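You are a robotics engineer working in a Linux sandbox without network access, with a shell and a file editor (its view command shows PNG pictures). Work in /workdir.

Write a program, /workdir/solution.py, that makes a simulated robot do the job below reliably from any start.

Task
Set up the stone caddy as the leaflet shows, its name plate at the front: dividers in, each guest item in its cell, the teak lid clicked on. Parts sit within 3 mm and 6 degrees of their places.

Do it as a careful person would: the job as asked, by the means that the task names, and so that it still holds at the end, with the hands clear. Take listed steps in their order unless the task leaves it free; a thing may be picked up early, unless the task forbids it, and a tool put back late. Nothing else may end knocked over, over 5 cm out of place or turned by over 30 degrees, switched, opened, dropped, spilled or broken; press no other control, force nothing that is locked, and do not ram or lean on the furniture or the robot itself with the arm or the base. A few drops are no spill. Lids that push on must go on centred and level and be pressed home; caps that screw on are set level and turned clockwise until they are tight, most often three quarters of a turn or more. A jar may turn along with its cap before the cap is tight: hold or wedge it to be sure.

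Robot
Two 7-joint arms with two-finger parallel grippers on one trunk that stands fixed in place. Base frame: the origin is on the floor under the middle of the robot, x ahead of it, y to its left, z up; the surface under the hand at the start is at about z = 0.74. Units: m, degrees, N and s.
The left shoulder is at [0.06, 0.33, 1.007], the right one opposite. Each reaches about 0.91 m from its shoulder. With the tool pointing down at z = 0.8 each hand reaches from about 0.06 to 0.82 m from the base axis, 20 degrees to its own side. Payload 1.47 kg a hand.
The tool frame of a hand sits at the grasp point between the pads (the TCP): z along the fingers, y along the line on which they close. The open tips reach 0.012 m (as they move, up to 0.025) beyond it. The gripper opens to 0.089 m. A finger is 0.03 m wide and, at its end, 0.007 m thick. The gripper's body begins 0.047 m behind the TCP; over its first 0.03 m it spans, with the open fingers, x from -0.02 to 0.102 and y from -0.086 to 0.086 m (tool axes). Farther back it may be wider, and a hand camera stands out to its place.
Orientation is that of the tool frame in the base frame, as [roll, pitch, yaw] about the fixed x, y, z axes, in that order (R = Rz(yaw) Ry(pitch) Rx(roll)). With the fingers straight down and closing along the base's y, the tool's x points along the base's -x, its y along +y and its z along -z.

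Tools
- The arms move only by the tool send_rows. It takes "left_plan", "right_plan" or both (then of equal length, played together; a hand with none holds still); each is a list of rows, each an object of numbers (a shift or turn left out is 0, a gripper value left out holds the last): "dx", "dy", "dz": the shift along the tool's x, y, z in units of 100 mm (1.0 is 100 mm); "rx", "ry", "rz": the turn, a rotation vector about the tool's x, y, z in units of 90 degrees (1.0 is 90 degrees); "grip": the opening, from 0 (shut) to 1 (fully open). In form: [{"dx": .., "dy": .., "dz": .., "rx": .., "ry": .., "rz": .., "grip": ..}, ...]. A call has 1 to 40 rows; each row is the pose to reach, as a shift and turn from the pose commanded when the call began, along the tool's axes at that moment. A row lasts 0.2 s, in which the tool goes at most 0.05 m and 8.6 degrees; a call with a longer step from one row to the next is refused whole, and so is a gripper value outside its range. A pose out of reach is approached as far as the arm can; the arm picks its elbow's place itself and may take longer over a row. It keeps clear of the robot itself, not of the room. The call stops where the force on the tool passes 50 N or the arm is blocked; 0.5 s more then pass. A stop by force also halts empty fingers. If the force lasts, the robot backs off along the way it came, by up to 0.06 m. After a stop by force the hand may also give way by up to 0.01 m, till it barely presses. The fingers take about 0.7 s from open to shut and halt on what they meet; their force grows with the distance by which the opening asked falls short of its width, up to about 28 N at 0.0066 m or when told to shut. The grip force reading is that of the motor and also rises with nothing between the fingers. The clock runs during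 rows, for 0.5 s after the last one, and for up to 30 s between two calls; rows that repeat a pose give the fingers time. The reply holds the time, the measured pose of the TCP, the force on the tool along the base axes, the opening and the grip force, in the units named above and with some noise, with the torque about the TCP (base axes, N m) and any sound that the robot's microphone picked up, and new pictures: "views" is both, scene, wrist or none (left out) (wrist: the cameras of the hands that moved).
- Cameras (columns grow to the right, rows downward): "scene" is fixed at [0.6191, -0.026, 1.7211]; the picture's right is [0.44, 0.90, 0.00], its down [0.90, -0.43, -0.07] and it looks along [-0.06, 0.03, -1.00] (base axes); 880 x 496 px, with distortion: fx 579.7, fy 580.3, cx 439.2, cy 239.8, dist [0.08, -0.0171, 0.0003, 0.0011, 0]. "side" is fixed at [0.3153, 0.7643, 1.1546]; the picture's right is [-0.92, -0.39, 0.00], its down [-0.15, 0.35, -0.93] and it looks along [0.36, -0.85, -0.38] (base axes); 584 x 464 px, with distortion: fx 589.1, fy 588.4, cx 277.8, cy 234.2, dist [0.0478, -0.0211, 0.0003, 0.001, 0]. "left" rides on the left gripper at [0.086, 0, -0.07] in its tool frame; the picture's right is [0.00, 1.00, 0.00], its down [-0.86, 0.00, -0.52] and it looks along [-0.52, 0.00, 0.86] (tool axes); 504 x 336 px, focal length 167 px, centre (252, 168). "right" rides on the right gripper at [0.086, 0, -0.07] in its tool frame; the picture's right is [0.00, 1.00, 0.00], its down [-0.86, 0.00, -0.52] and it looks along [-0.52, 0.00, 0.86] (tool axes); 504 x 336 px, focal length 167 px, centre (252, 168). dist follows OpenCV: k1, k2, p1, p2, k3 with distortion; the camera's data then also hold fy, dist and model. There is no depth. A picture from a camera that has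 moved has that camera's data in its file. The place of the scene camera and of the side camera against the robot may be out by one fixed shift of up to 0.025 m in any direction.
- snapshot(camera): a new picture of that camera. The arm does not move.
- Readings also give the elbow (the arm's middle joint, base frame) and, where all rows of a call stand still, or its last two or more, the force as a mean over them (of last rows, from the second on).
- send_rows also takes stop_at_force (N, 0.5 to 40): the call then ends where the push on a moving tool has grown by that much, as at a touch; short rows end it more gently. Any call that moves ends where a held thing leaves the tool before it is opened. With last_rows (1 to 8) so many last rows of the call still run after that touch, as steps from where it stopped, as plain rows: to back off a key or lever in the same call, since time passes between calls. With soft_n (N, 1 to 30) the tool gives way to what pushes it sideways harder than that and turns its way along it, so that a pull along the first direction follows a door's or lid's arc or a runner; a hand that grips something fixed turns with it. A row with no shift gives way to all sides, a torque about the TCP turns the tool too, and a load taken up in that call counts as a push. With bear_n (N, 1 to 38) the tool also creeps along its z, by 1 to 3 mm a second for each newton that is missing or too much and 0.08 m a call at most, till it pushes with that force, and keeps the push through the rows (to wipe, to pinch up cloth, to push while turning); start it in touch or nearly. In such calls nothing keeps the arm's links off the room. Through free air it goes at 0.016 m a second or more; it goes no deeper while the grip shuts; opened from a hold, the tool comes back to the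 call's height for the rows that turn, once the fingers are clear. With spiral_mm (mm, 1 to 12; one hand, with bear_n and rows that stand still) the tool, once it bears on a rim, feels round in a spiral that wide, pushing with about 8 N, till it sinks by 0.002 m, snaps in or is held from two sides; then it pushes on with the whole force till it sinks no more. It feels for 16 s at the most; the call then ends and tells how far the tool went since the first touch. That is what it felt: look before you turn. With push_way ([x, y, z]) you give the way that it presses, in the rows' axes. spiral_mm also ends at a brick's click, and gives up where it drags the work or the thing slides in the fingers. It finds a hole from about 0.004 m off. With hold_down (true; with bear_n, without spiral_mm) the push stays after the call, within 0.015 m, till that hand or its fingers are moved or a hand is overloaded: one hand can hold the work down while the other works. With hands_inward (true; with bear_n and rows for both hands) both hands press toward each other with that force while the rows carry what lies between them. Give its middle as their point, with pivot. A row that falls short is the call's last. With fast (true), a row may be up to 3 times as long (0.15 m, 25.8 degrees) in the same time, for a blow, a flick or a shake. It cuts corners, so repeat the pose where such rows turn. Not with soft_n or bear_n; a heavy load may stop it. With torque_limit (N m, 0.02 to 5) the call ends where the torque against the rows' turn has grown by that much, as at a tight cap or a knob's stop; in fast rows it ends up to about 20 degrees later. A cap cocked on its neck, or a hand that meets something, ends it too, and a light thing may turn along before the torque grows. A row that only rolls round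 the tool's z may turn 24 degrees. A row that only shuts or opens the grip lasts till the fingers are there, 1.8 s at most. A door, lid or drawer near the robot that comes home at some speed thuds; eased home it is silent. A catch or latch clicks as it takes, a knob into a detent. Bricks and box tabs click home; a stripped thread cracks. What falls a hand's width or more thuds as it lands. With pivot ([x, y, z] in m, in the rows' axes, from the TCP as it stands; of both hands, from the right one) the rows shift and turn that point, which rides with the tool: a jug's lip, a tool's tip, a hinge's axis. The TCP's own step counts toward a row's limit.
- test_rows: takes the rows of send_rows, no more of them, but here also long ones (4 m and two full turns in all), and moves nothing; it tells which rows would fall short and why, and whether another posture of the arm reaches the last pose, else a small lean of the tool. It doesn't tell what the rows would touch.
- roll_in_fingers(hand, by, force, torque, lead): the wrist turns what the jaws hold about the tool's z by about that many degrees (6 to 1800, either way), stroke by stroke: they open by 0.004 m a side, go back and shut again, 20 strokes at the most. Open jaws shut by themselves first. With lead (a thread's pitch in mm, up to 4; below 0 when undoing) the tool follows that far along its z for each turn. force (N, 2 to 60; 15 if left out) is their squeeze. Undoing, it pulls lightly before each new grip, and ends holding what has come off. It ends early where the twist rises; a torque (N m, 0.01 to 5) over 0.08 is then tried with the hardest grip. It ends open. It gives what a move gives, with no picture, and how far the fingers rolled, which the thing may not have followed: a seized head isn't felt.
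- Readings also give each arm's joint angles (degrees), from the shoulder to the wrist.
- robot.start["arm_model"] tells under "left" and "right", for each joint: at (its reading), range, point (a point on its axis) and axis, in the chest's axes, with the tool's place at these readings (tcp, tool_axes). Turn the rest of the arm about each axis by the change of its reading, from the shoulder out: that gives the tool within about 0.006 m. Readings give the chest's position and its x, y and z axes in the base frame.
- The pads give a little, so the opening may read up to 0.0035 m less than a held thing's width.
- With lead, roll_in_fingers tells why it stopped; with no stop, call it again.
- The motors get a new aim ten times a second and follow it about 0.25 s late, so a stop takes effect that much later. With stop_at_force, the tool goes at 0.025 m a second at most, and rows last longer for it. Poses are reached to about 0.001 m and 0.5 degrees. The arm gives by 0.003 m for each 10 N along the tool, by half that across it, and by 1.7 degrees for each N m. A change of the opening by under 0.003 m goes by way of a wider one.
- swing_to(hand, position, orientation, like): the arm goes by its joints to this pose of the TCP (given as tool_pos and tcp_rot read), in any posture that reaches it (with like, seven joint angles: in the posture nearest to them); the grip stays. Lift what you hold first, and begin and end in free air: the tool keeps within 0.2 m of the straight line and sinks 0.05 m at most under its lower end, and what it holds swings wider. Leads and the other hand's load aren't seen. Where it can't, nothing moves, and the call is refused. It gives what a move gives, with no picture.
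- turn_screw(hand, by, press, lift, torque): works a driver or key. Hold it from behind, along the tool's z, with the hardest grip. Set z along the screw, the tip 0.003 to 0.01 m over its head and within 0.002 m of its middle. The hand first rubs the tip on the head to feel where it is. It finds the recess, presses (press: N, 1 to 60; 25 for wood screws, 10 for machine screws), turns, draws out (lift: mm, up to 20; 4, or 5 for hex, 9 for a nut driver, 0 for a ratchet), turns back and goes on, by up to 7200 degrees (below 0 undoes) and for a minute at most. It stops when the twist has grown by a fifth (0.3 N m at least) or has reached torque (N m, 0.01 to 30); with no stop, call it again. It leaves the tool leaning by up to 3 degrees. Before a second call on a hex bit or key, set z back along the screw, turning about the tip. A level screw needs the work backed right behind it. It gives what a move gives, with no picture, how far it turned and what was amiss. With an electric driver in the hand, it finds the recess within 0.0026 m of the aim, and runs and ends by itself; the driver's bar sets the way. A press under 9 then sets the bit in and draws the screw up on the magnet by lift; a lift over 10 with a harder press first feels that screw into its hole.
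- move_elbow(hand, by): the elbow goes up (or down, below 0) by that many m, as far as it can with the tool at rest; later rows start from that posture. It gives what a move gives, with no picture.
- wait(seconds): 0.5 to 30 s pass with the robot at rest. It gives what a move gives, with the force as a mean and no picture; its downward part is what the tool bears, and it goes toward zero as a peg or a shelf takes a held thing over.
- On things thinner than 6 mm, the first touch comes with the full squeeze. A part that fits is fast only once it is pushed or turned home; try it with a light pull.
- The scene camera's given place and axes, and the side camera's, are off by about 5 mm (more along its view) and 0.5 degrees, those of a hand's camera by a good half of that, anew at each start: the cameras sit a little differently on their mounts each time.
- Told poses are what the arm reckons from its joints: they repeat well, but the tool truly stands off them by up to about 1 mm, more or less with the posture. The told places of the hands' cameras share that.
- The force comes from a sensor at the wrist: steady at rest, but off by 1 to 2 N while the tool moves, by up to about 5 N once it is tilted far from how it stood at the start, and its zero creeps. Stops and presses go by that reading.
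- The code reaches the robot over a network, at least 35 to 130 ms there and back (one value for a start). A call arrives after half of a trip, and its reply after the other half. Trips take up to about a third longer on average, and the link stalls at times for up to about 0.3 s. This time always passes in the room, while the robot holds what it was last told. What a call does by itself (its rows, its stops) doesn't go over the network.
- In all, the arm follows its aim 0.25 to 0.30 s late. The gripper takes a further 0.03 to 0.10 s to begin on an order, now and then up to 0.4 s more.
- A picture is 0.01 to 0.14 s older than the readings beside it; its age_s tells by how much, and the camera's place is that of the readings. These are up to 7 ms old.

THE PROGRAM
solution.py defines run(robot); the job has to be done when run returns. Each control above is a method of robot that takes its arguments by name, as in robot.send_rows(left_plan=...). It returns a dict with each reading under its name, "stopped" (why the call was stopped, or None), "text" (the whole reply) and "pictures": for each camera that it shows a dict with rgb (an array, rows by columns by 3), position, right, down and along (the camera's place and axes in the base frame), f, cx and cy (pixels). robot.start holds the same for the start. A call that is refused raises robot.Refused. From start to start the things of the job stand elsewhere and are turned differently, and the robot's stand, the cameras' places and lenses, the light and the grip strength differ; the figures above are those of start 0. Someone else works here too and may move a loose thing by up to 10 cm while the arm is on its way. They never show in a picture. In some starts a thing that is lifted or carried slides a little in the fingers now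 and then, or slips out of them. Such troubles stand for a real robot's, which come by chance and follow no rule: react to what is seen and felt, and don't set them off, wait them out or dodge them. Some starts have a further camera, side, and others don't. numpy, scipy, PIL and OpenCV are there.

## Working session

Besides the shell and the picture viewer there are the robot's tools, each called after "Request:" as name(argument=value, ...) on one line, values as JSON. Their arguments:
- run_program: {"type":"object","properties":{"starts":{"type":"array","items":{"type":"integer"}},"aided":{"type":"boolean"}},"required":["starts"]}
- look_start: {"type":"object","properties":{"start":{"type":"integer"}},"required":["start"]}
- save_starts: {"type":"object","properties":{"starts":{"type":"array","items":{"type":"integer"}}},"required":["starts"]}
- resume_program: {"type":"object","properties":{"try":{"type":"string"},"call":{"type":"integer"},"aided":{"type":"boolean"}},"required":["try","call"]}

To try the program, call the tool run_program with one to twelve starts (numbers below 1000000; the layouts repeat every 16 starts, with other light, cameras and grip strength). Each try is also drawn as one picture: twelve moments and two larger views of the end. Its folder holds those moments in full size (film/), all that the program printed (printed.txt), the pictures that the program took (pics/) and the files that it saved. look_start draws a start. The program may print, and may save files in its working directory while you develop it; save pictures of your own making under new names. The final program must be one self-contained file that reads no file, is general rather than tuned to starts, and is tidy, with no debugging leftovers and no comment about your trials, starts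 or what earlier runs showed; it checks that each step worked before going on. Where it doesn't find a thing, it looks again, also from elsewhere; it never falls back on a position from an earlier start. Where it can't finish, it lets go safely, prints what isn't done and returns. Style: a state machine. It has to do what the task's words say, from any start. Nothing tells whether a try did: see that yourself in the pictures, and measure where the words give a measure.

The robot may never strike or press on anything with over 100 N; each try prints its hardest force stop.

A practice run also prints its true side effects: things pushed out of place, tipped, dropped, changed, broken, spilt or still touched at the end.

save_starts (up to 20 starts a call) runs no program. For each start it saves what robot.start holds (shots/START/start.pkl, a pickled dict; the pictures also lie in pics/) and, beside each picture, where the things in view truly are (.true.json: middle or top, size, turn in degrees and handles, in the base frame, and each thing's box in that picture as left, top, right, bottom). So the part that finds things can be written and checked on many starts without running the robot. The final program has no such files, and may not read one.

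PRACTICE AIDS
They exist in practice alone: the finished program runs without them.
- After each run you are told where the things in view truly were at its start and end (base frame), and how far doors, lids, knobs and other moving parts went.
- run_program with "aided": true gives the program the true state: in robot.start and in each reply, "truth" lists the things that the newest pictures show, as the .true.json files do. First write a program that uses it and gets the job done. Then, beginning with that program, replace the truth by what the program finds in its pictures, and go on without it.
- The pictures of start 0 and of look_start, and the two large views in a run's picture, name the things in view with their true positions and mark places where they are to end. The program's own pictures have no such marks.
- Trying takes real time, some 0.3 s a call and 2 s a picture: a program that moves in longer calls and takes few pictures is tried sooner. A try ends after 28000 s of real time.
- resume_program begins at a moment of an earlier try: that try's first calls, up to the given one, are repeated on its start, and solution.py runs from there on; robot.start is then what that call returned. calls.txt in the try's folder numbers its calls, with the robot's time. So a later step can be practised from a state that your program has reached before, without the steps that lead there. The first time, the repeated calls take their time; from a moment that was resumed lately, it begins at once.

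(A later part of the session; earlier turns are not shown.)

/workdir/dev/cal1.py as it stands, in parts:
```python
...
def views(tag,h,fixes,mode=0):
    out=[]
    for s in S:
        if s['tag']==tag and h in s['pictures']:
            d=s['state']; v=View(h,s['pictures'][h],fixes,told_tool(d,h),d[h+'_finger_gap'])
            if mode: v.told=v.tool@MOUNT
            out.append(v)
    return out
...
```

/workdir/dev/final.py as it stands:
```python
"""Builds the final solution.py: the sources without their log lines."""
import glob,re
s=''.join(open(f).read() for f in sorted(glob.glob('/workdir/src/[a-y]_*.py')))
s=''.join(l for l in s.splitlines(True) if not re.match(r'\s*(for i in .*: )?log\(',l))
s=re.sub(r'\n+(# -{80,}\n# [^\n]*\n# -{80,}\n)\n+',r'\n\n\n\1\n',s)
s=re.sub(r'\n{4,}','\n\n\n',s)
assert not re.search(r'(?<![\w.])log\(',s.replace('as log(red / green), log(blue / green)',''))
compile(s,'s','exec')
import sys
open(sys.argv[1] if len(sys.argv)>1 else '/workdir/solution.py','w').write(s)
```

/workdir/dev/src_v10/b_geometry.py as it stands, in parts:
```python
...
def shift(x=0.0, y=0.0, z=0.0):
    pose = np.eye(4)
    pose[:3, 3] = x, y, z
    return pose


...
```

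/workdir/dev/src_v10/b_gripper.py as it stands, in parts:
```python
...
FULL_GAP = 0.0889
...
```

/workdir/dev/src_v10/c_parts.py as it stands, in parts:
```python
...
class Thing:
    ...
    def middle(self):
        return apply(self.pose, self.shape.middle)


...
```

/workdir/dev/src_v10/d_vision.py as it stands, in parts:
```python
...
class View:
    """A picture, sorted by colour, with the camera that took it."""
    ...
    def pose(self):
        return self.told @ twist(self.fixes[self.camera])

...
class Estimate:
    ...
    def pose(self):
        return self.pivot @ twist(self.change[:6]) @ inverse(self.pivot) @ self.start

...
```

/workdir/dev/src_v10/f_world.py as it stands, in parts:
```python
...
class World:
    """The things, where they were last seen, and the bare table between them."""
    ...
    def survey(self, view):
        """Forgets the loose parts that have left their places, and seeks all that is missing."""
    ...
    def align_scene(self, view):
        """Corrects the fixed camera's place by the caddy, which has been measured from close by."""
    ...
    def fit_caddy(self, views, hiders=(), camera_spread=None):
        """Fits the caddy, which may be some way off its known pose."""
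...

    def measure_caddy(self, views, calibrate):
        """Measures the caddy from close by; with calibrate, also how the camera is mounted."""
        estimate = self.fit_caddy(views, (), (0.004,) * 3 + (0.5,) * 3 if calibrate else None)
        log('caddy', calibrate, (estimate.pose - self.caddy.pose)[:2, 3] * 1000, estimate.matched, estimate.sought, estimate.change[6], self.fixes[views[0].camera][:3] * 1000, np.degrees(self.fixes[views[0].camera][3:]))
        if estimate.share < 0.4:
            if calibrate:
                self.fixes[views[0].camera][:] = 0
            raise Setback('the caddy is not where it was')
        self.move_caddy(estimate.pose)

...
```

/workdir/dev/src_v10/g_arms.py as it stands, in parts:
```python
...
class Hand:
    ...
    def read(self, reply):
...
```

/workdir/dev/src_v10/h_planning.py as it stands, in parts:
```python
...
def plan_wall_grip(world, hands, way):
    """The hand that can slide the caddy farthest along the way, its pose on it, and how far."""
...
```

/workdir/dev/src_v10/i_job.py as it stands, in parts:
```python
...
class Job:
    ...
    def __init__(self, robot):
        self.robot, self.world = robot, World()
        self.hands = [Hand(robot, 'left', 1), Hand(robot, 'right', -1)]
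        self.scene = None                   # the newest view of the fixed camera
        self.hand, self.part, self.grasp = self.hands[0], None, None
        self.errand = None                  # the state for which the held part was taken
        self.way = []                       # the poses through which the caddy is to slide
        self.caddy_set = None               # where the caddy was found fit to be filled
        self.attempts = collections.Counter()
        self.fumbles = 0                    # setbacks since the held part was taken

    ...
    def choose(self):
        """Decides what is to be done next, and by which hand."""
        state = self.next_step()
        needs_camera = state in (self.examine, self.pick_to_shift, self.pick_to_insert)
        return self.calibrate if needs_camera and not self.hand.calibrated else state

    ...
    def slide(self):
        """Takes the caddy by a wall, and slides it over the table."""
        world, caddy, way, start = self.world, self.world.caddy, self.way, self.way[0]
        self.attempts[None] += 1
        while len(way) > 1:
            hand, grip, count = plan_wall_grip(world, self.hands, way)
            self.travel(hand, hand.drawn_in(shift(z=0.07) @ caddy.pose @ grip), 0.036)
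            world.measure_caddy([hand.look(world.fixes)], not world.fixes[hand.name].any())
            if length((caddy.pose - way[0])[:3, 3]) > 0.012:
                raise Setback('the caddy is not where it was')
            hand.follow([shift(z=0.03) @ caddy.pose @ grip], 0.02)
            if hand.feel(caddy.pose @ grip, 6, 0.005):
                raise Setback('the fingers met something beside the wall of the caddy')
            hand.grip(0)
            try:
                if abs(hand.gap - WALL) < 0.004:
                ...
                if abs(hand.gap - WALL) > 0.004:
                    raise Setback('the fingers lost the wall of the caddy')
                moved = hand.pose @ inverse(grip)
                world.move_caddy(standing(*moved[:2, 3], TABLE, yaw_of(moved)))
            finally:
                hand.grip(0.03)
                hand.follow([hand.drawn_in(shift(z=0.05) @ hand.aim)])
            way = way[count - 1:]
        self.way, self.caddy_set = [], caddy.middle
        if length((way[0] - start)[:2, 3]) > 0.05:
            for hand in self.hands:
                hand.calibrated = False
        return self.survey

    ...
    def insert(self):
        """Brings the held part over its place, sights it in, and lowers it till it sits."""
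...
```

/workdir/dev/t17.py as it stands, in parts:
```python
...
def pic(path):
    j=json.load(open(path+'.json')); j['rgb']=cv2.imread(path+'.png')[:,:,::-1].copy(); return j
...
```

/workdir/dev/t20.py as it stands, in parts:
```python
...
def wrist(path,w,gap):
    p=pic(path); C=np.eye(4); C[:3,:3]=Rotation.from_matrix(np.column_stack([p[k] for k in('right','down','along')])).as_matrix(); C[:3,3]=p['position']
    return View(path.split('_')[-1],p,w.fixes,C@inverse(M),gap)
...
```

View /tmp/a.png

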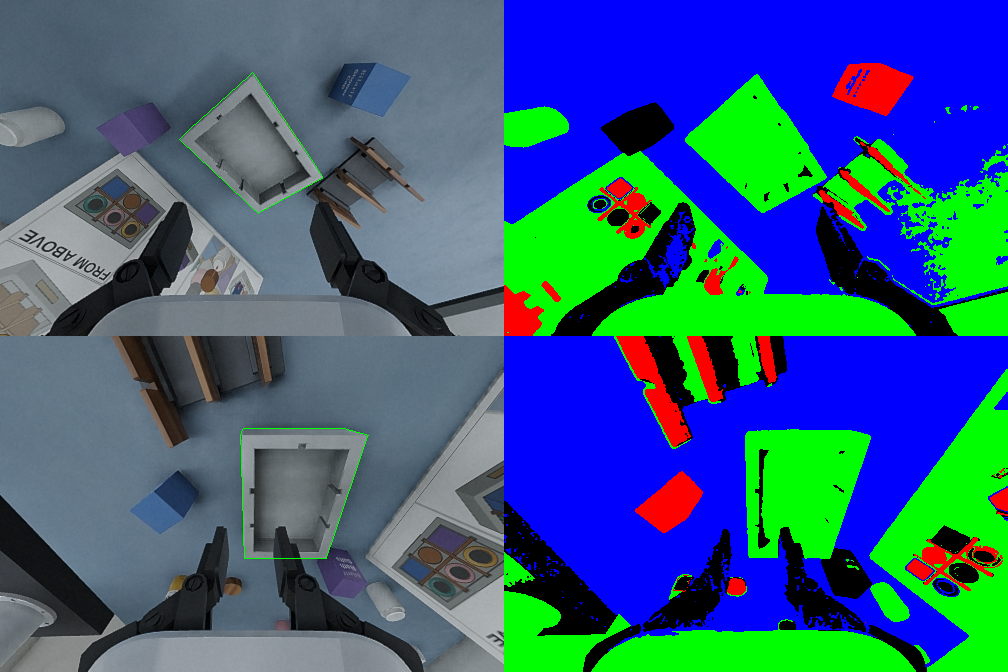

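```bash
cd /workdir && cat > /tmp/p6.py <<'EOF'
def sub(f,a,b):
    p='/workdir/src/'+f; s=open(p).read(); assert s.count(a)==1,(f,a,s.count(a)); open(p,'w').write(s.replace(a,b))
sub('f_world.py','''    def measure_caddy(self, views, calibrate):
        """Measures the caddy from close by; with calibrate, also how the camera is mounted."""
        estimate = self.fit_caddy(views, (), (0.004,) * 3 + (0.5,) * 3 if calibrate else None)
''','''    def centre_camera(self, views):
        """Shifts a hand's camera on its mount till its views agree on where the caddy is."""
        fix = self.fixes[views[0].camera]
        fix[:] = 0
        for _ in range(3):
            seen = np.array([self.fit_caddy([view]).pose[:3, 3] for view in views])
            fix[:3] += np.mean([miss @ view.told[:3, :3]
                                for view, miss in zip(views, seen.mean(0) - seen)], axis=0)

    def measure_caddy(self, views, calibrate):
        """Measures the caddy from close by; with calibrate, also how the camera is mounted."""
        spread = (0.004,) * 3 + (0.5,) * 3 if calibrate else None
        estimate = self.fit_caddy(views, (), spread)
        if calibrate and len(views) > 1 and estimate.share < 0.85:
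            self.centre_camera(views)
            estimate = self.fit_caddy(views, (), spread)
''')
sub('i_job.py','''        self.caddy_set = None               # where''','''        self.slider = None                  # the hand that has begun a slide, till that is done
        self.caddy_set = None               # where''')
sub('i_job.py','''        return self.calibrate if needs_camera''','''        if state == self.slide and self.slider:     # its camera may be why the last slide failed
            self.hand, needs_camera = self.slider, True
        return self.calibrate if needs_camera''')
sub('i_job.py','''            hand, grip, count = plan_wall_grip(world, self.hands, way)
''','''            hand, grip, count = plan_wall_grip(world, self.hands, way)
            self.slider = hand
''')
sub('i_job.py','''        self.way, self.caddy_set = [], caddy.middle
''','''        self.way, self.slider, self.caddy_set = [], None, caddy.middle
''')
EOF
python /tmp/p6.py; cat > /tmp/q.py <<'EOF'
import sys,os; sys.path.insert(0,'dev')
from t20 import *
def lg(*a):
    if a[0] in('caddy',): print(*[np.round(x,2) if isinstance(x,(float,np.ndarray)) else x for x in a])
lib.log=lg
cc=World.centre_camera
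def c2(s,v): print('  centring'); cc(s,v)
World.centre_camera=c2
R='runs/050_start328/pics/'
w=World(); sc=View('scene',pic(R+'007_scene'),w.fixes); w.survey(sc)
v1=wrist(R+'011_right',w,FULL_GAP); w.measure_caddy([v1],True); w.align_scene(sc)
w.measure_caddy([v1,wrist(R+'017_right',w,FULL_GAP),wrist(R+'025_right',w,0.036)],True); print('328:',w.caddy.middle,'true 0.623 -0.084')
R='runs/047_start310/pics/'
w=World(); w.survey(View('scene',pic(R+'069_scene'),w.fixes)); P=w.caddy.pose
for err in ((0,0,0),(0,9,-5),(9,0,0),(0,-10,6),(-8,8,-8),(0,0,10),(0,13,-8)):
    w.fixes['left'][:]=0; w.caddy.pose=P
    vs=[wrist(R+n+'_left',w,FULL_GAP) for n in('074','076','079','081')]
    for v in vs: v.told=v.told@shift(*np.array(err)/1000)
    t=time.time()
    try: w.measure_caddy(vs,True); print(err,w.caddy.middle.round(4),round(time.time()-t,1))
    except Setback as e: print(err,e)
EOF
python /tmp/q.py; grep -h "caddy True" runs/04[3-6]*/log.txt | awk '{for(i=1;i<=NF;i++) if($i ~ /\]$/ && !d){print $(i+1)/$(i+2); d=1}; d=0}' | sort -n | head -5
```

```text
caddy True [ 6.71 16.24] 316 317 -0.09 [ 0.08  1.73 -2.89] [-0.09 -0.09 -0.07]
caddy True [-5.94 -5.52] 1026 1055 -0.14 [ 1.26 -4.27 -7.32] [ 0.15 -0.23  0.21]
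328: [ 0.62367525 -0.08260662  0.75999785] true 0.623 -0.084
caddy True [ 1.52 -0.55] 1356 1395 -0.08 [1.09 1.16 3.42] [ 0.1  -0.22 -0.18]
(0, 0, 0) [0.561  0.0164 0.7601] 0.1
  centring
caddy True [ 1.52 -0.54] 1359 1395 -0.08 [ 1.1  -7.8   8.41] [ 0.11 -0.22 -0.18]
(0, 9, -5) [0.561  0.0164 0.7601] 0.8
  centring
caddy True [ 1.51 -0.55] 1357 1395 -0.08 [-7.62  1.17  3.42] [ 0.1  -0.32 -0.02]
(9, 0, 0) [0.561  0.0163 0.7601] 0.8
caddy True [ 1.52 -0.54] 1361 1395 -0.08 [ 1.07 11.13 -2.59] [ 0.09 -0.21 -0.2 ]
(0, -10, 6) [0.561  0.0164 0.7601] 0.1
caddy True [ 1.53 -0.54] 1357 1395 -0.08 [ 8.81 -6.81 11.41] [ 0.1  -0.12 -0.33]
(-8, 8, -8) [0.561  0.0164 0.7601] 0.1
caddy True [ 1.52 -0.55] 1356 1395 -0.09 [ 1.09  1.16 -6.57] [ 0.1  -0.22 -0.18]
(0, 0, 10) [0.561  0.0164 0.7601] 0.1
  centring
caddy True [ 1.6  -0.61] 580 1463 0.52 [ -0.07 -13.85   7.63] [-1.36  0.22  0.16]
(0, 13, -8) the caddy is not where it was
0.903833
0.922575
0.928467
0.93473
0.935875
```

```bash
cd /workdir && python dev/t33.py 0 1 0 | cut -c1-200; python dev/final.py && awk 'length>100' solution.py | wc -l && diff dev/final_v4.py solution.py | grep -c '^>' ; cp solution.py dev/final_v5.py; rm -rf dev/src_v11; cp -r src dev/src_v11; python -c "import solution"; grep -n "open(\|pickle\|imwrite\|truth" solution.py; head -24 solution.py
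```

```text
306 0 16s ['The caddy is set up.'] ['shift cotton jar', 'shift shampoo', 'shift bath salts']
0
19
"""Sets up the amenity caddy as its leaflet shows.

The caddy is slid to a place within reach, its name plate toward the robot. Then the long
divider, the two short ones, the three bottles, the two boxes and the jar go in, and the teak
lid is clicked onto the jar. A state machine drives the work; each step is checked by sight
and touch before the next begins.

Things are found by their colours in the fixed camera, and measured by fitting the edges of
their shapes in the hand cameras. Units: metres, degrees and newtons, in the base frame.
A pose is a 4 x 4 matrix. A thing's own frame stands on the middle of its foot, z up.
"""
import collections
import contextlib
import functools
import itertools

import cv2
import numpy as np
from scipy.spatial.transform import Rotation


class Setback(Exception):
    """A step didn't work out."""
```

Request:
run_program(starts=[328,334,335,336,337,338,339,340,341,342,343])

```text
start 328: the program ran to its end; ended at 746 s after 337 calls; force stops 0; side effects: none; picture: runs/051_start328/film.png
truly, at the start (base frame, m): stone caddy middle [0.623, -0.084, 0.76], turned -94.0 degrees; long divider middle [0.501, 0.059, 0.766], turned -79.0 degrees; short divider middle [0.545, 0.068, 0.766], turned -79.0 degrees; short divider middle [0.589, 0.077, 0.766], turned -79.0 degrees; guest shampoo bottle middle [0.438, -0.255, 0.786], turned -177.0 degrees; guest body lotion bottle middle [0.626, -0.431, 0.786], turned -113.0 degrees; guest shower gel bottle middle [0.435, -0.323, 0.786], turned 58.0 degrees; bath salts box middle [0.701, -0.206, 0.769], turned -17.0 degrees; shower cap box middle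 [0.485, -0.068, 0.769], turned -149.0 degrees; cotton jar middle [0.8, -0.297, 0.766], turned 87.0 degrees; teak lid middle [0.528, -0.268, 0.747], turned 64.0 degrees; divider stand middle [0.545, 0.068, 0.748], turned -79.0 degrees
truly, at the end (base frame, m): stone caddy middle [0.618, -0.081, 0.76], turned -91.0 degrees; long divider middle [0.618, -0.081, 0.774], turned -91.0 degrees; short divider middle [0.618, -0.059, 0.774], turned 179.0 degrees; short divider middle [0.618, -0.103, 0.774], turned 179.0 degrees; guest shampoo bottle middle [0.642, -0.037, 0.8], turned -132.0 degrees; guest body lotion bottle middle [0.641, -0.081, 0.8], turned -38.0 degrees; guest shower gel bottle middle [0.641, -0.126, 0.8], turned -3.0 degrees; bath salts box middle [0.597, -0.036, 0.783], turned 180.0 degrees; shower cap box middle [0.595, -0.125, 0.783], turned 0.0 degrees; cotton jar middle [0.596, -0.081, 0.78], turned -94.0 degrees; teak lid middle [0.596, -0.081, 0.807], turned -133.0 degrees
Setback: the caddy is not where it was
The caddy is set up.

start 334: the program ran to its end; ended at 866 s after 402 calls; force stops 0; side effects: none; picture: runs/051_start334/film.png
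truly, at the start (base frame, m): stone caddy middle [0.642, 0.043, 0.76], turned 59.0 degrees; long divider middle [0.6, 0.313, 0.766], turned -127.0 degrees; short divider middle [0.636, 0.286, 0.766], turned -127.0 degrees; short divider middle [0.672, 0.259, 0.766], turned -127.0 degrees; guest shampoo bottle middle [0.767, 0.037, 0.786], turned 105.0 degrees; guest body lotion bottle middle [0.53, -0.219, 0.786], turned 81.0 degrees; guest shower gel bottle middle [0.63, -0.28, 0.786], turned -60.0 degrees; bath salts box middle [0.649, -0.199, 0.769], turned 109.0 degrees; shower cap box middle [0.473, -0.244, 0.769], turned -170.0 degrees; cotton jar middle [0.508, 0.075, 0.766], turned 150.0 degrees; teak lid middle [0.638, -0.095, 0.747], turned -8.0 degrees
truly, at the end (base frame, m): stone caddy middle [0.559, 0.019, 0.76], turned -89.0 degrees; long divider middle [0.559, 0.019, 0.774], turned 90.0 degrees; short divider middle [0.559, 0.041, 0.774], turned -179.0 degrees; short divider middle [0.559, -0.004, 0.774], turned -179.0 degrees; guest shampoo bottle middle [0.581, 0.065, 0.8], turned 167.0 degrees; guest body lotion bottle middle [0.582, 0.019, 0.8], turned 126.0 degrees; guest shower gel bottle middle [0.582, -0.026, 0.8], turned -120.0 degrees; bath salts box middle [0.536, 0.064, 0.783], turned -90.0 degrees; shower cap box middle [0.536, -0.026, 0.783], turned 0.0 degrees; cotton jar middle [0.536, 0.019, 0.78], turned -6.0 degrees; teak lid middle [0.536, 0.019, 0.807], turned -173.0 degrees
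Setback: the teak lid does not go home
The caddy is set up.

start 335: the program ran to its end; ended at 771 s after 360 calls; force stops 0; side effects: none; picture: runs/051_start335/film.png
truly, at the start (base frame, m): stone caddy middle [0.674, 0.043, 0.76], turned -170.0 degrees; long divider middle [0.629, 0.233, 0.766], turned -106.0 degrees; short divider middle [0.672, 0.22, 0.766], turned -106.0 degrees; short divider middle [0.715, 0.207, 0.766], turned -106.0 degrees; guest shampoo bottle middle [0.564, -0.235, 0.786], turned -76.0 degrees; guest body lotion bottle middle [0.514, -0.126, 0.786], turned 34.0 degrees; guest shower gel bottle middle [0.644, -0.351, 0.786], turned -171.0 degrees; bath salts box middle [0.43, -0.051, 0.769], turned 128.0 degrees; shower cap box middle [0.72, -0.227, 0.769], turned 164.0 degrees; cotton jar middle [0.416, -0.196, 0.766], turned 18.0 degrees; teak lid middle [0.632, -0.149, 0.747], turned -105.0 degrees
truly, at the end (base frame, m): stone caddy middle [0.56, 0.022, 0.76], turned -90.0 degrees; long divider middle [0.559, 0.022, 0.774], turned 90.0 degrees; short divider middle [0.559, -0.001, 0.774], turned 180.0 degrees; short divider middle [0.56, 0.044, 0.774], turned 180.0 degrees; guest shampoo bottle middle [0.583, 0.067, 0.8], turned -31.0 degrees; guest body lotion bottle middle [0.581, 0.021, 0.8], turned 67.0 degrees; guest shower gel bottle middle [0.582, -0.023, 0.8], turned 129.0 degrees; bath salts box middle [0.538, 0.067, 0.783], turned 0.0 degrees; shower cap box middle [0.537, -0.023, 0.783], turned 0.0 degrees; cotton jar middle [0.538, 0.022, 0.78], turned -176.0 degrees; teak lid middle [0.538, 0.022, 0.807], turned 60.0 degrees
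Setback: the right hand was stopped: stopped in row 20 (right hand): the held thing left the tool; the commanded pose is now the measured one
The caddy is set up.

start 336: the program ran to its end; ended at 836 s after 369 calls; force stops 0; side effects: none; picture: runs/051_start336/film.png
truly, at the start (base frame, m): stone caddy middle [0.625, 0.125, 0.76], turned -39.0 degrees; long divider middle [0.543, 0.318, 0.766], turned -86.0 degrees; short divider middle [0.587, 0.321, 0.766], turned -86.0 degrees; short divider middle [0.632, 0.325, 0.766], turned -86.0 degrees; guest shampoo bottle middle [0.452, 0.104, 0.786], turned -179.0 degrees; guest body lotion bottle middle [0.439, -0.028, 0.786], turned -90.0 degrees; guest shower gel bottle middle [0.673, -0.151, 0.786], turned 167.0 degrees; bath salts box middle [0.778, -0.168, 0.769], turned -146.0 degrees; shower cap box middle [0.627, -0.283, 0.769], turned 92.0 degrees; cotton jar middle [0.595, -0.037, 0.766], turned -38.0 degrees; teak lid middle [0.521, -0.047, 0.747], turned 37.0 degrees; divider stand middle [0.587, 0.321, 0.748], turned -86.0 degrees; leaflet middle [0.85, 0.149, 0.873], turned -92.0 degrees
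truly, at the end (base frame, m): stone caddy middle [0.522, 0.081, 0.76], turned -89.0 degrees; long divider middle [0.522, 0.081, 0.774], turned -89.0 degrees; short divider middle [0.522, 0.103, 0.774], turned 1.0 degrees; short divider middle [0.523, 0.058, 0.774], turned 1.0 degrees; guest shampoo bottle middle [0.544, 0.126, 0.8], turned -108.0 degrees; guest body lotion bottle middle [0.545, 0.081, 0.8], turned -74.0 degrees; guest shower gel bottle middle [0.546, 0.036, 0.8], turned 93.0 degrees; bath salts box middle [0.5, 0.126, 0.783], turned 1.0 degrees; shower cap box middle [0.501, 0.036, 0.783], turned -89.0 degrees; cotton jar middle [0.501, 0.08, 0.78], turned 113.0 degrees; teak lid middle [0.502, 0.08, 0.808], turned -82.0 degrees; divider stand middle [0.588, 0.321, 0.748], turned -85.0 degrees
The caddy is set up.

start 337: the program ran to its end; ended at 694 s after 323 calls; force stops 0; side effects: none; picture: runs/051_start337/film.png
truly, at the start (base frame, m): stone caddy middle [0.608, -0.014, 0.76], turned -96.0 degrees; long divider middle [0.486, 0.222, 0.766], turned -116.0 degrees; short divider middle [0.527, 0.203, 0.766], turned -116.0 degrees; short divider middle [0.567, 0.183, 0.766], turned -116.0 degrees; guest shampoo bottle middle [0.585, -0.168, 0.786], turned -139.0 degrees; guest body lotion bottle middle [0.366, -0.262, 0.786], turned -23.0 degrees; guest shower gel bottle middle [0.419, -0.195, 0.786], turned 147.0 degrees; bath salts box middle [0.386, 0.002, 0.769], turned 8.0 degrees; shower cap box middle [0.501, -0.15, 0.769], turned 14.0 degrees; cotton jar middle [0.481, -0.397, 0.766], turned 5.0 degrees; teak lid middle [0.498, -0.232, 0.747], turned -60.0 degrees; divider stand middle [0.527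, 0.203, 0.748], turned -116.0 degrees
truly, at the end (base frame, m): stone caddy middle [0.563, -0.022, 0.76], turned -90.0 degrees; long divider middle [0.563, -0.022, 0.774], turned 90.0 degrees; short divider middle [0.563, -0.044, 0.774], turned 180.0 degrees; short divider middle [0.563, 0.001, 0.774], turned -180.0 degrees; guest shampoo bottle middle [0.586, 0.024, 0.8], turned -94.0 degrees; guest body lotion bottle middle [0.586, -0.021, 0.8], turned 22.0 degrees; guest shower gel bottle middle [0.586, -0.067, 0.8], turned 71.0 degrees; bath salts box middle [0.541, 0.023, 0.783], turned -90.0 degrees; shower cap box middle [0.54, -0.067, 0.783], turned -180.0 degrees; cotton jar middle [0.541, -0.021, 0.78], turned -161.0 degrees; teak lid middle [0.541, -0.021, 0.807], turned 104.0 degrees; divider stand middle [0.526, 0.203, 0.748], turned -116.0 degrees
The caddy is set up.

start 338: the program ran to its end; ended at 905 s after 391 calls; force stops 0; side effects: none; picture: runs/051_start338/film.png
truly, at the start (base frame, m): stone caddy middle [0.591, 0.058, 0.76], turned 11.0 degrees; long divider middle [0.577, 0.296, 0.766], turned -102.0 degrees; short divider middle [0.621, 0.286, 0.766], turned -102.0 degrees; short divider middle [0.665, 0.277, 0.766], turned -102.0 degrees; guest shampoo bottle middle [0.756, -0.182, 0.786], turned 65.0 degrees; guest body lotion bottle middle [0.513, -0.052, 0.786], turned -136.0 degrees; guest shower gel bottle middle [0.668, -0.375, 0.786], turned 51.0 degrees; bath salts box middle [0.748, 0.028, 0.769], turned 3.0 degrees; shower cap box middle [0.431, -0.033, 0.769], turned -87.0 degrees; cotton jar middle [0.563, 0.176, 0.766], turned -39.0 degrees; teak lid middle [0.615, -0.08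, 0.747], turned -129.0 degrees
truly, at the end (base frame, m): stone caddy middle [0.54, 0.062, 0.76], turned -89.0 degrees; long divider middle [0.541, 0.062, 0.774], turned 91.0 degrees; short divider middle [0.541, 0.039, 0.774], turned -179.0 degrees; short divider middle [0.54, 0.084, 0.774], turned -180.0 degrees; guest shampoo bottle middle [0.563, 0.107, 0.8], turned 111.0 degrees; guest body lotion bottle middle [0.563, 0.063, 0.8], turned -106.0 degrees; guest shower gel bottle middle [0.564, 0.017, 0.8], turned -8.0 degrees; bath salts box middle [0.517, 0.107, 0.783], turned -180.0 degrees; shower cap box middle [0.518, 0.017, 0.783], turned 91.0 degrees; cotton jar middle [0.517, 0.062, 0.78], turned 157.0 degrees; teak lid middle [0.517, 0.062, 0.807], turned 22.0 degrees
Setback: the cotton jar is not where it was
The caddy is set up.

start 339: the program ran to its end; ended at 1000 s after 444 calls; force stops 0; side effects: none; picture: runs/051_start339/film.png
truly, at the start (base frame, m): stone caddy middle [0.596, -0.046, 0.76], turned -96.0 degrees; long divider middle [0.541, 0.12, 0.766], turned -74.0 degrees; short divider middle [0.585, 0.132, 0.766], turned -74.0 degrees; short divider middle [0.628, 0.144, 0.766], turned -74.0 degrees; guest shampoo bottle middle [0.679, -0.42, 0.786], turned 117.0 degrees; guest body lotion bottle middle [0.695, -0.211, 0.786], turned -108.0 degrees; guest shower gel bottle middle [0.74, -0.071, 0.786], turned 29.0 degrees; bath salts box middle [0.599, -0.251, 0.769], turned -102.0 degrees; shower cap box middle [0.671, -0.313, 0.769], turned -142.0 degrees; cotton jar middle [0.466, -0.173, 0.766], turned -20.0 degrees; teak lid middle [0.535, -0.186, 0.747], turned -176.0 degrees; divider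 stand middle [0.585, 0.132, 0.748], turned -74.0 degrees
truly, at the end (base frame, m): stone caddy middle [0.54, -0.061, 0.76], turned -89.0 degrees; long divider middle [0.54, -0.061, 0.774], turned -90.0 degrees; short divider middle [0.54, -0.084, 0.774], turned 1.0 degrees; short divider middle [0.54, -0.038, 0.774], turned -180.0 degrees; guest shampoo bottle middle [0.562, -0.016, 0.8], turned -167.0 degrees; guest body lotion bottle middle [0.563, -0.06, 0.8], turned -62.0 degrees; guest shower gel bottle middle [0.564, -0.107, 0.8], turned -46.0 degrees; bath salts box middle [0.517, -0.016, 0.783], turned 90.0 degrees; shower cap box middle [0.518, -0.106, 0.783], turned 1.0 degrees; cotton jar middle [0.517, -0.061, 0.78], turned 146.0 degrees; teak lid middle [0.517, -0.061, 0.807], turned 64.0 degrees
Setback: the left hand was stopped: stopped in row 7 (left hand): the held thing left the tool; the commanded pose is now the measured one
Setback: the first short divider does not go home
Setback: the first short divider does not go home
The caddy is set up.

start 340: the program ran to its end; ended at 765 s after 351 calls; force stops 0; side effects: none; picture: runs/051_start340/film.png
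truly, at the start (base frame, m): stone caddy middle [0.61, 0.078, 0.76], turned 105.0 degrees; long divider middle [0.632, 0.299, 0.766], turned -104.0 degrees; short divider middle [0.675, 0.288, 0.766], turned -104.0 degrees; short divider middle [0.719, 0.277, 0.766], turned -104.0 degrees; guest shampoo bottle middle [0.513, 0.271, 0.786], turned -5.0 degrees; guest body lotion bottle middle [0.676, -0.127, 0.786], turned 126.0 degrees; guest shower gel bottle middle [0.753, -0.212, 0.786], turned -16.0 degrees; bath salts box middle [0.403, 0.114, 0.769], turned -136.0 degrees; shower cap box middle [0.476, 0.045, 0.769], turned 77.0 degrees; cotton jar middle [0.731, -0.003, 0.766], turned 157.0 degrees; teak lid middle [0.468, -0.079, 0.747], turned -111.0 degrees; divider stand middle [0.675, 0.288, 0.748], turned -104.0 degrees
truly, at the end (base frame, m): stone caddy middle [0.58, 0.001, 0.76], turned -89.0 degrees; long divider middle [0.581, 0.001, 0.774], turned 91.0 degrees; short divider middle [0.581, -0.022, 0.774], turned -179.0 degrees; short divider middle [0.58, 0.023, 0.774], turned -179.0 degrees; guest shampoo bottle middle [0.602, 0.046, 0.8], turned 41.0 degrees; guest body lotion bottle middle [0.603, 0.002, 0.8], turned 171.0 degrees; guest shower gel bottle middle [0.604, -0.044, 0.8], turned -90.0 degrees; bath salts box middle [0.558, 0.046, 0.783], turned 90.0 degrees; shower cap box middle [0.559, -0.044, 0.783], turned -89.0 degrees; cotton jar middle [0.559, 0.001, 0.78], turned -11.0 degrees; teak lid middle [0.559, 0.0, 0.808], turned 40.0 degrees
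Setback: the cotton jar is not where it was
The caddy is set up.

start 341: the program ran to its end; ended at 887 s after 386 calls; force stops 0; side effects: none; picture: runs/051_start341/film.png
truly, at the start (base frame, m): stone caddy middle [0.625, 0.068, 0.76], turned -121.0 degrees; long divider middle [0.503, 0.28, 0.766], turned -129.0 degrees; short divider middle [0.539, 0.252, 0.766], turned -129.0 degrees; short divider middle [0.574, 0.224, 0.766], turned -129.0 degrees; guest shampoo bottle middle [0.612, -0.066, 0.786], turned 160.0 degrees; guest body lotion bottle middle [0.782, -0.049, 0.786], turned -40.0 degrees; guest shower gel bottle middle [0.46, -0.166, 0.786], turned -34.0 degrees; bath salts box middle [0.594, -0.193, 0.769], turned 130.0 degrees; shower cap box middle [0.871, -0.237, 0.769], turned -69.0 degrees; cotton jar middle [0.485, 0.099, 0.766], turned 49.0 degrees; teak lid middle [0.699, -0.12, 0.747], turned -115.0 degrees; divider stand middle [0.539, 0.252, 0.748], turned -129.0 degrees
truly, at the end (base frame, m): stone caddy middle [0.581, 0.008, 0.76], turned -90.0 degrees; long divider middle [0.581, 0.008, 0.774], turned 91.0 degrees; short divider middle [0.582, -0.015, 0.774], turned -180.0 degrees; short divider middle [0.581, 0.03, 0.774], turned -180.0 degrees; guest shampoo bottle middle [0.603, 0.053, 0.8], turned -164.0 degrees; guest body lotion bottle middle [0.604, 0.009, 0.8], turned 5.0 degrees; guest shower gel bottle middle [0.604, -0.036, 0.8], turned -109.0 degrees; bath salts box middle [0.559, 0.053, 0.783], turned -90.0 degrees; shower cap box middle [0.558, -0.037, 0.783], turned 90.0 degrees; cotton jar middle [0.559, 0.008, 0.78], turned -101.0 degrees; teak lid middle [0.559, 0.008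, 0.807], turned 50.0 degrees; divider stand middle [0.538, 0.252, 0.748], turned -128.0 degrees
The caddy is set up.

start 342: the program ran to its end; ended at 827 s after 361 calls; force stops 0; side effects: none; picture: runs/051_start342/film.png
truly, at the start (base frame, m): stone caddy middle [0.616, 0.014, 0.76], turned -91.0 degrees; long divider middle [0.611, 0.224, 0.766], turned -85.0 degrees; short divider middle [0.656, 0.228, 0.766], turned -85.0 degrees; short divider middle [0.701, 0.232, 0.766], turned -85.0 degrees; guest shampoo bottle middle [0.518, 0.202, 0.786], turned 144.0 degrees; guest body lotion bottle middle [0.561, -0.192, 0.786], turned 78.0 degrees; guest shower gel bottle middle [0.762, -0.015, 0.786], turned -137.0 degrees; bath salts box middle [0.443, 0.038, 0.769], turned 80.0 degrees; shower cap box middle [0.557, -0.118, 0.769], turned -167.0 degrees; cotton jar middle [0.698, -0.29, 0.766], turned 173.0 degrees; teak lid middle [0.5, -0.038, 0.747], turned 136.0 degrees; divider stand middle [0.656, 0.228, 0.748], turned -85.0 degrees
truly, at the end (base frame, m): stone caddy middle [0.561, 0.017, 0.76], turned -90.0 degrees; long divider middle [0.561, 0.018, 0.774], turned -90.0 degrees; short divider middle [0.562, 0.04, 0.774], turned 0.0 degrees; short divider middle [0.561, -0.005, 0.774], turned 0.0 degrees; guest shampoo bottle middle [0.584, 0.063, 0.8], turned -156.0 degrees; guest body lotion bottle middle [0.583, 0.018, 0.8], turned 123.0 degrees; guest shower gel bottle middle [0.583, -0.026, 0.8], turned 143.0 degrees; bath salts box middle [0.538, 0.063, 0.783], turned -90.0 degrees; shower cap box middle [0.539, -0.027, 0.783], turned 1.0 degrees; cotton jar middle [0.539, 0.018, 0.78], turned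 -9.0 degrees; teak lid middle [0.539, 0.018, 0.807], turned -38.0 degrees
Setback: the right hand was stopped: stopped in row 14 (right hand): the held thing left the tool; the commanded pose is now the measured one
The caddy is set up.

start 343: the program ran to its end; ended at 746 s after 342 calls; force stops 0; side effects: none; picture: runs/051_start343/film.png
truly, at the start (base frame, m): stone caddy middle [0.586, 0.118, 0.76], turned 176.0 degrees; long divider middle [0.681, 0.294, 0.766], turned -100.0 degrees; short divider middle [0.725, 0.286, 0.766], turned -100.0 degrees; short divider middle [0.769, 0.278, 0.766], turned -100.0 degrees; guest shampoo bottle middle [0.721, 0.02, 0.786], turned -97.0 degrees; guest body lotion bottle middle [0.592, -0.175, 0.786], turned -20.0 degrees; guest shower gel bottle middle [0.614, -0.028, 0.786], turned 86.0 degrees; bath salts box middle [0.538, -0.049, 0.769], turned 4.0 degrees; shower cap box middle [0.556, -0.338, 0.769], turned 86.0 degrees; cotton jar middle [0.739, -0.141, 0.766], turned -68.0 degrees; teak lid middle [0.523, -0.183, 0.747], turned -91.0 degrees
truly, at the end (base frame, m): stone caddy middle [0.519, 0.08, 0.76], turned -91.0 degrees; long divider middle [0.52, 0.08, 0.774], turned 90.0 degrees; short divider middle [0.52, 0.058, 0.774], turned 179.0 degrees; short divider middle [0.52, 0.103, 0.774], turned 180.0 degrees; guest shampoo bottle middle [0.542, 0.125, 0.8], turned -22.0 degrees; guest body lotion bottle middle [0.542, 0.081, 0.8], turned 24.0 degrees; guest shower gel bottle middle [0.542, 0.035, 0.8], turned -5.0 degrees; bath salts box middle [0.498, 0.127, 0.783], turned 89.0 degrees; shower cap box middle [0.497, 0.037, 0.783], turned -90.0 degrees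; cotton jar middle [0.497, 0.081, 0.78], turned 98.0 degrees; teak lid middle [0.497, 0.081, 0.807], turned 74.0 degrees
The caddy is set up.
```

```bash
cd /workdir && cmp solution.py runs/051_start343/solution.py && cmp solution.py dev/final_v5.py && echo "same file as the last batch" && cat > dev/t35.py <<'EOF'
import numpy as np
D={328:"618 -81 -91 618 -81 -91 618 -59 179 618 -103 179 642 -37 641 -81 641 -126 597 -36 180 595 -125 0 596 -81 596 -81",
334:"559 19 -89 559 19 90 559 41 -179 559 -4 -179 581 65 582 19 582 -26 536 64 -90 536 -26 0 536 19 536 19",
335:"560 22 -90 559 22 90 559 -1 180 560 44 180 583 67 581 21 582 -23 538 67 0 537 -23 0 538 22 538 22",
336:"522 81 -89 522 81 -89 522 103 1 523 58 1 544 126 545 81 546 36 500 126 1 501 36 -89 501 80 502 80",
337:"563 -22 -90 563 -22 90 563 -44 180 563 1 -180 586 24 586 -21 586 -67 541 23 -90 540 -67 -180 541 -21 541 -21",
338:"540 62 -89 541 62 91 541 39 -179 540 84 -180 563 107 563 63 564 17 517 107 -180 518 17 91 517 62 517 62",
339:"540 -61 -89 540 -61 -90 540 -84 1 540 -38 -180 562 -16 563 -60 564 -107 517 -16 90 518 -106 1 517 -61 517 -61",
340:"580 1 -89 581 1 91 581 -22 -179 580 23 -179 602 46 603 2 604 -44 558 46 90 559 -44 -89 559 1 559 0",
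341:"581 8 -90 581 8 91 582 -15 -180 581 30 -180 603 53 604 9 604 -36 559 53 -90 558 -37 90 559 8 559 8",
342:"561 17 -90 561 18 -90 562 40 0 561 -5 0 584 63 583 18 583 -26 538 63 -90 539 -27 1 539 18 539 18",
343:"519 80 -91 520 80 90 520 58 179 520 103 180 542 125 542 81 542 35 498 127 89 497 37 -90 497 81 497 81"}
for s,t in D.items():
    v=list(map(float,t.split())); c=np.array(v[:2]); a=np.radians(v[2]+90); R=np.array([[np.cos(a),np.sin(a)],[-np.sin(a),np.cos(a)]])
    i=3; errs=[]; ang=[]
    for home,n in (((0,0),3),(None,3),(None,3),((22.5,45),2),((22.5,0),2),((22.5,-45),2),((-22.5,45),3),((-22.5,-45),3),((-22.5,0),2),((-22.5,0),2)):
        p=R@(np.array(v[i:i+2])-c); home=home or (0,22.5*np.sign(p[1]))
        errs.append(np.linalg.norm(p-home))
        if n==3: ang.append(abs((v[i+2]-v[2]+45)%90-45))
        i+=n
    print(s,'worst %.1f mm, %.0f deg'%(max(errs),max(ang)))
EOF
python dev/t35.py; for s in 336 340 337; do echo "== $s"; tail -22 runs/051_start$s/calls.txt | tr '\n' ';'; echo; done; ls runs/051_start336/film
python - <<'EOF'
import cv2,glob,numpy as np
ims=[]
for s in (336,340,337):
    P=sorted((p for p in glob.glob(f'runs/051_start{s}/pics/*.png') if 'scene' not in p and 'side' not in p),key=lambda p:int(p.split('/')[-1].split('_')[0]))
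    im=cv2.resize(cv2.imread(P[-1])[70:270,152:352],None,fx=2.5,fy=2.5,interpolation=cv2.INTER_CUBIC)
    cv2.putText(im,str(s),(8,28),0,0.9,(0,255,255),2); ims.append(im)
cv2.imwrite('/tmp/lids.png',np.hstack(ims))
EOF
```

```text
same file as the last batch
328 worst 1.3 mm, 1 deg
334 worst 1.3 mm, 1 deg
335 worst 1.8 mm, 0 deg
336 worst 2.6 mm, 0 deg
337 worst 1.1 mm, 0 deg
338 worst 1.3 mm, 1 deg
339 worst 1.6 mm, 1 deg
340 worst 1.6 mm, 1 deg
341 worst 1.1 mm, 1 deg
342 worst 2.1 mm, 1 deg
343 worst 2.1 mm, 1 deg
== 336
348 803.6 s send_rows;349 805.1 s send_rows;350 806.5 s send_rows;351 807.8 s send_rows;352 808.7 s send_rows;353 809.8 s send_rows;354 812.3 s send_rows;355 815.0 s send_rows;356 816.0 s send_rows;357 817.1 s send_rows;358 818.2 s send_rows;359 819.2 s send_rows;360 820.3 s send_rows;361 821.3 s send_rows;362 822.4 s send_rows;363 823.5 s send_rows;364 824.5 s send_rows;365 825.6 s send_rows;366 827.4 s send_rows;367 831.5 s send_rows;368 835.7 s swing_to;369 835.9 s snapshot;
== 340
330 733.5 s send_rows;331 736.5 s send_rows;332 737.8 s send_rows;333 738.9 s send_rows;334 739.7 s send_rows;335 740.6 s send_rows;336 743.1 s send_rows;337 745.6 s send_rows;338 746.6 s send_rows;339 747.6 s send_rows;340 748.5 s send_rows;341 749.5 s send_rows;342 750.5 s send_rows;343 751.4 s send_rows;344 752.4 s send_rows;345 753.3 s send_rows;346 754.3 s send_rows;347 755.2 s send_rows;348 756.6 s send_rows;349 760.8 s send_rows;350 765.1 s swing_to;351 765.2 s snapshot;
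== 337
302 654.1 s send_rows;303 658.9 s send_rows;304 661.9 s send_rows;305 662.9 s send_rows;306 664.8 s send_rows;307 666.6 s send_rows;308 669.7 s send_rows;309 671.0 s send_rows;310 672.4 s send_rows;311 673.2 s send_rows;312 674.2 s send_rows;313 676.7 s send_rows;314 679.4 s send_rows;315 680.3 s send_rows;316 681.3 s send_rows;317 682.3 s send_rows;318 683.3 s send_rows;319 684.3 s send_rows;320 685.5 s send_rows;321 689.5 s send_rows;322 694.0 s swing_to;323 694.0 s snapshot;
00_0s.png
01_44s.png
02_79s.png
03_131s.png
04_177s.png
05_246s.png
06_359s.png
07_489s.png
08_582s.png
09_675s.png
10_764s.png
11_836s.png
```

View /workdir/runs/051_start336/film.png

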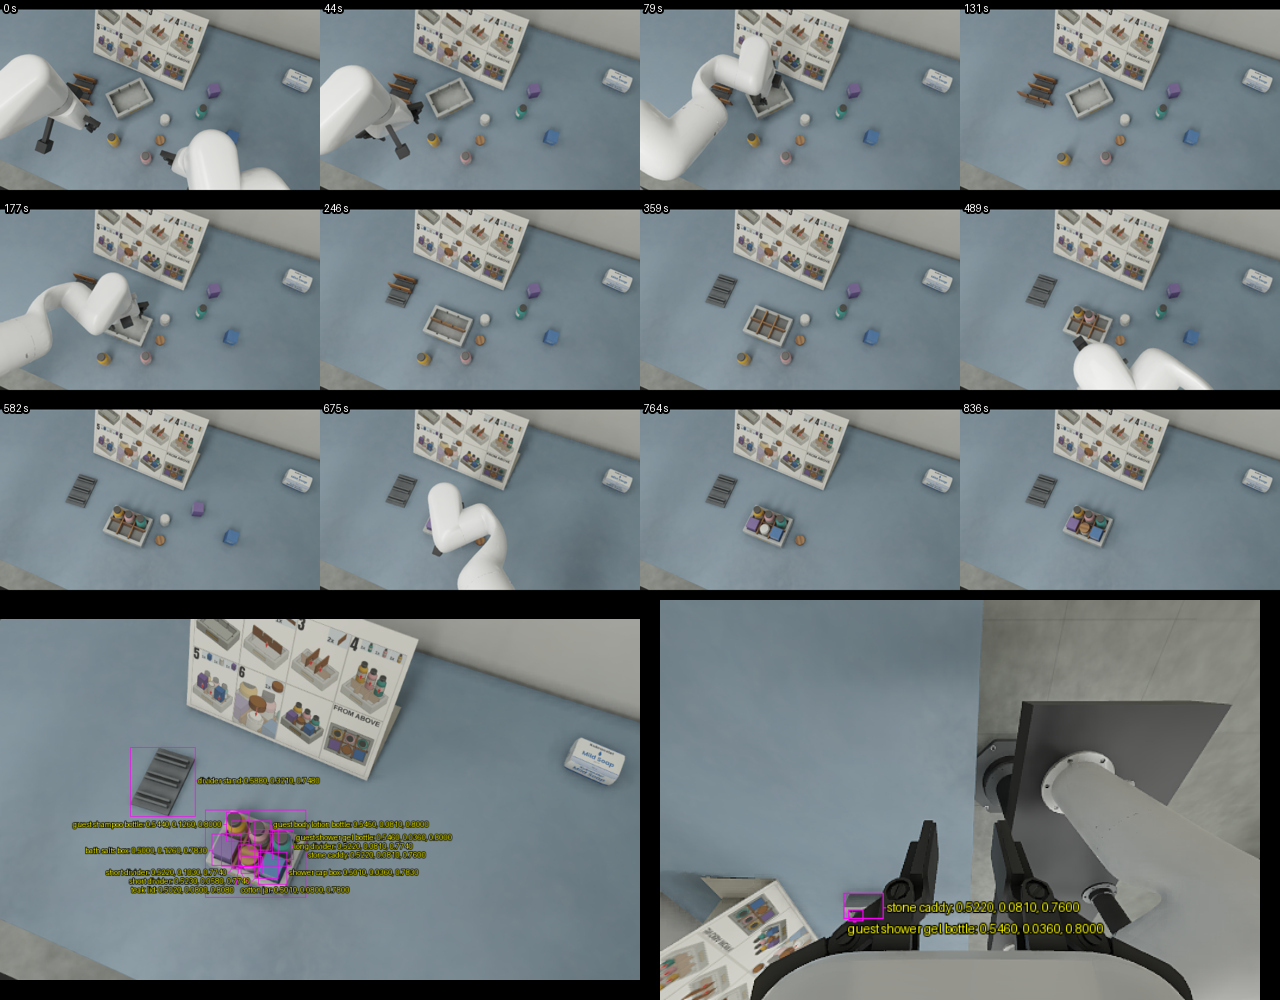

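View /tmp/lids.png

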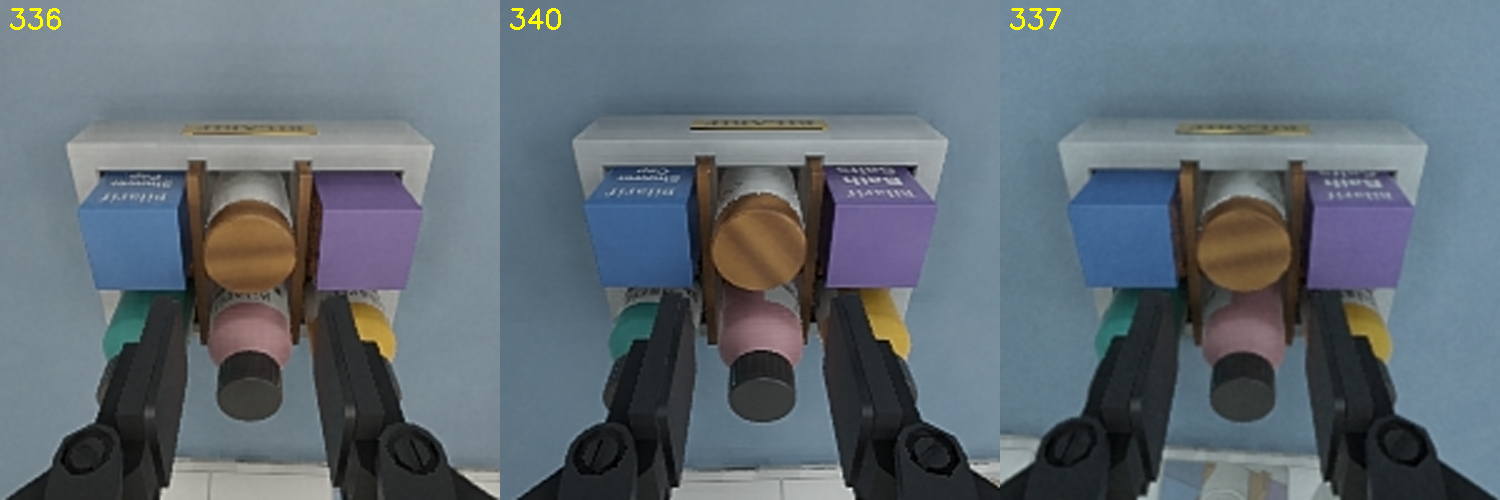

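```bash
cd /workdir && cmp solution.py dev/final_v5.py && echo same && python3 -c "import ast;ast.parse(open('solution.py').read());print('parses')"
```

```text
same
parses
```

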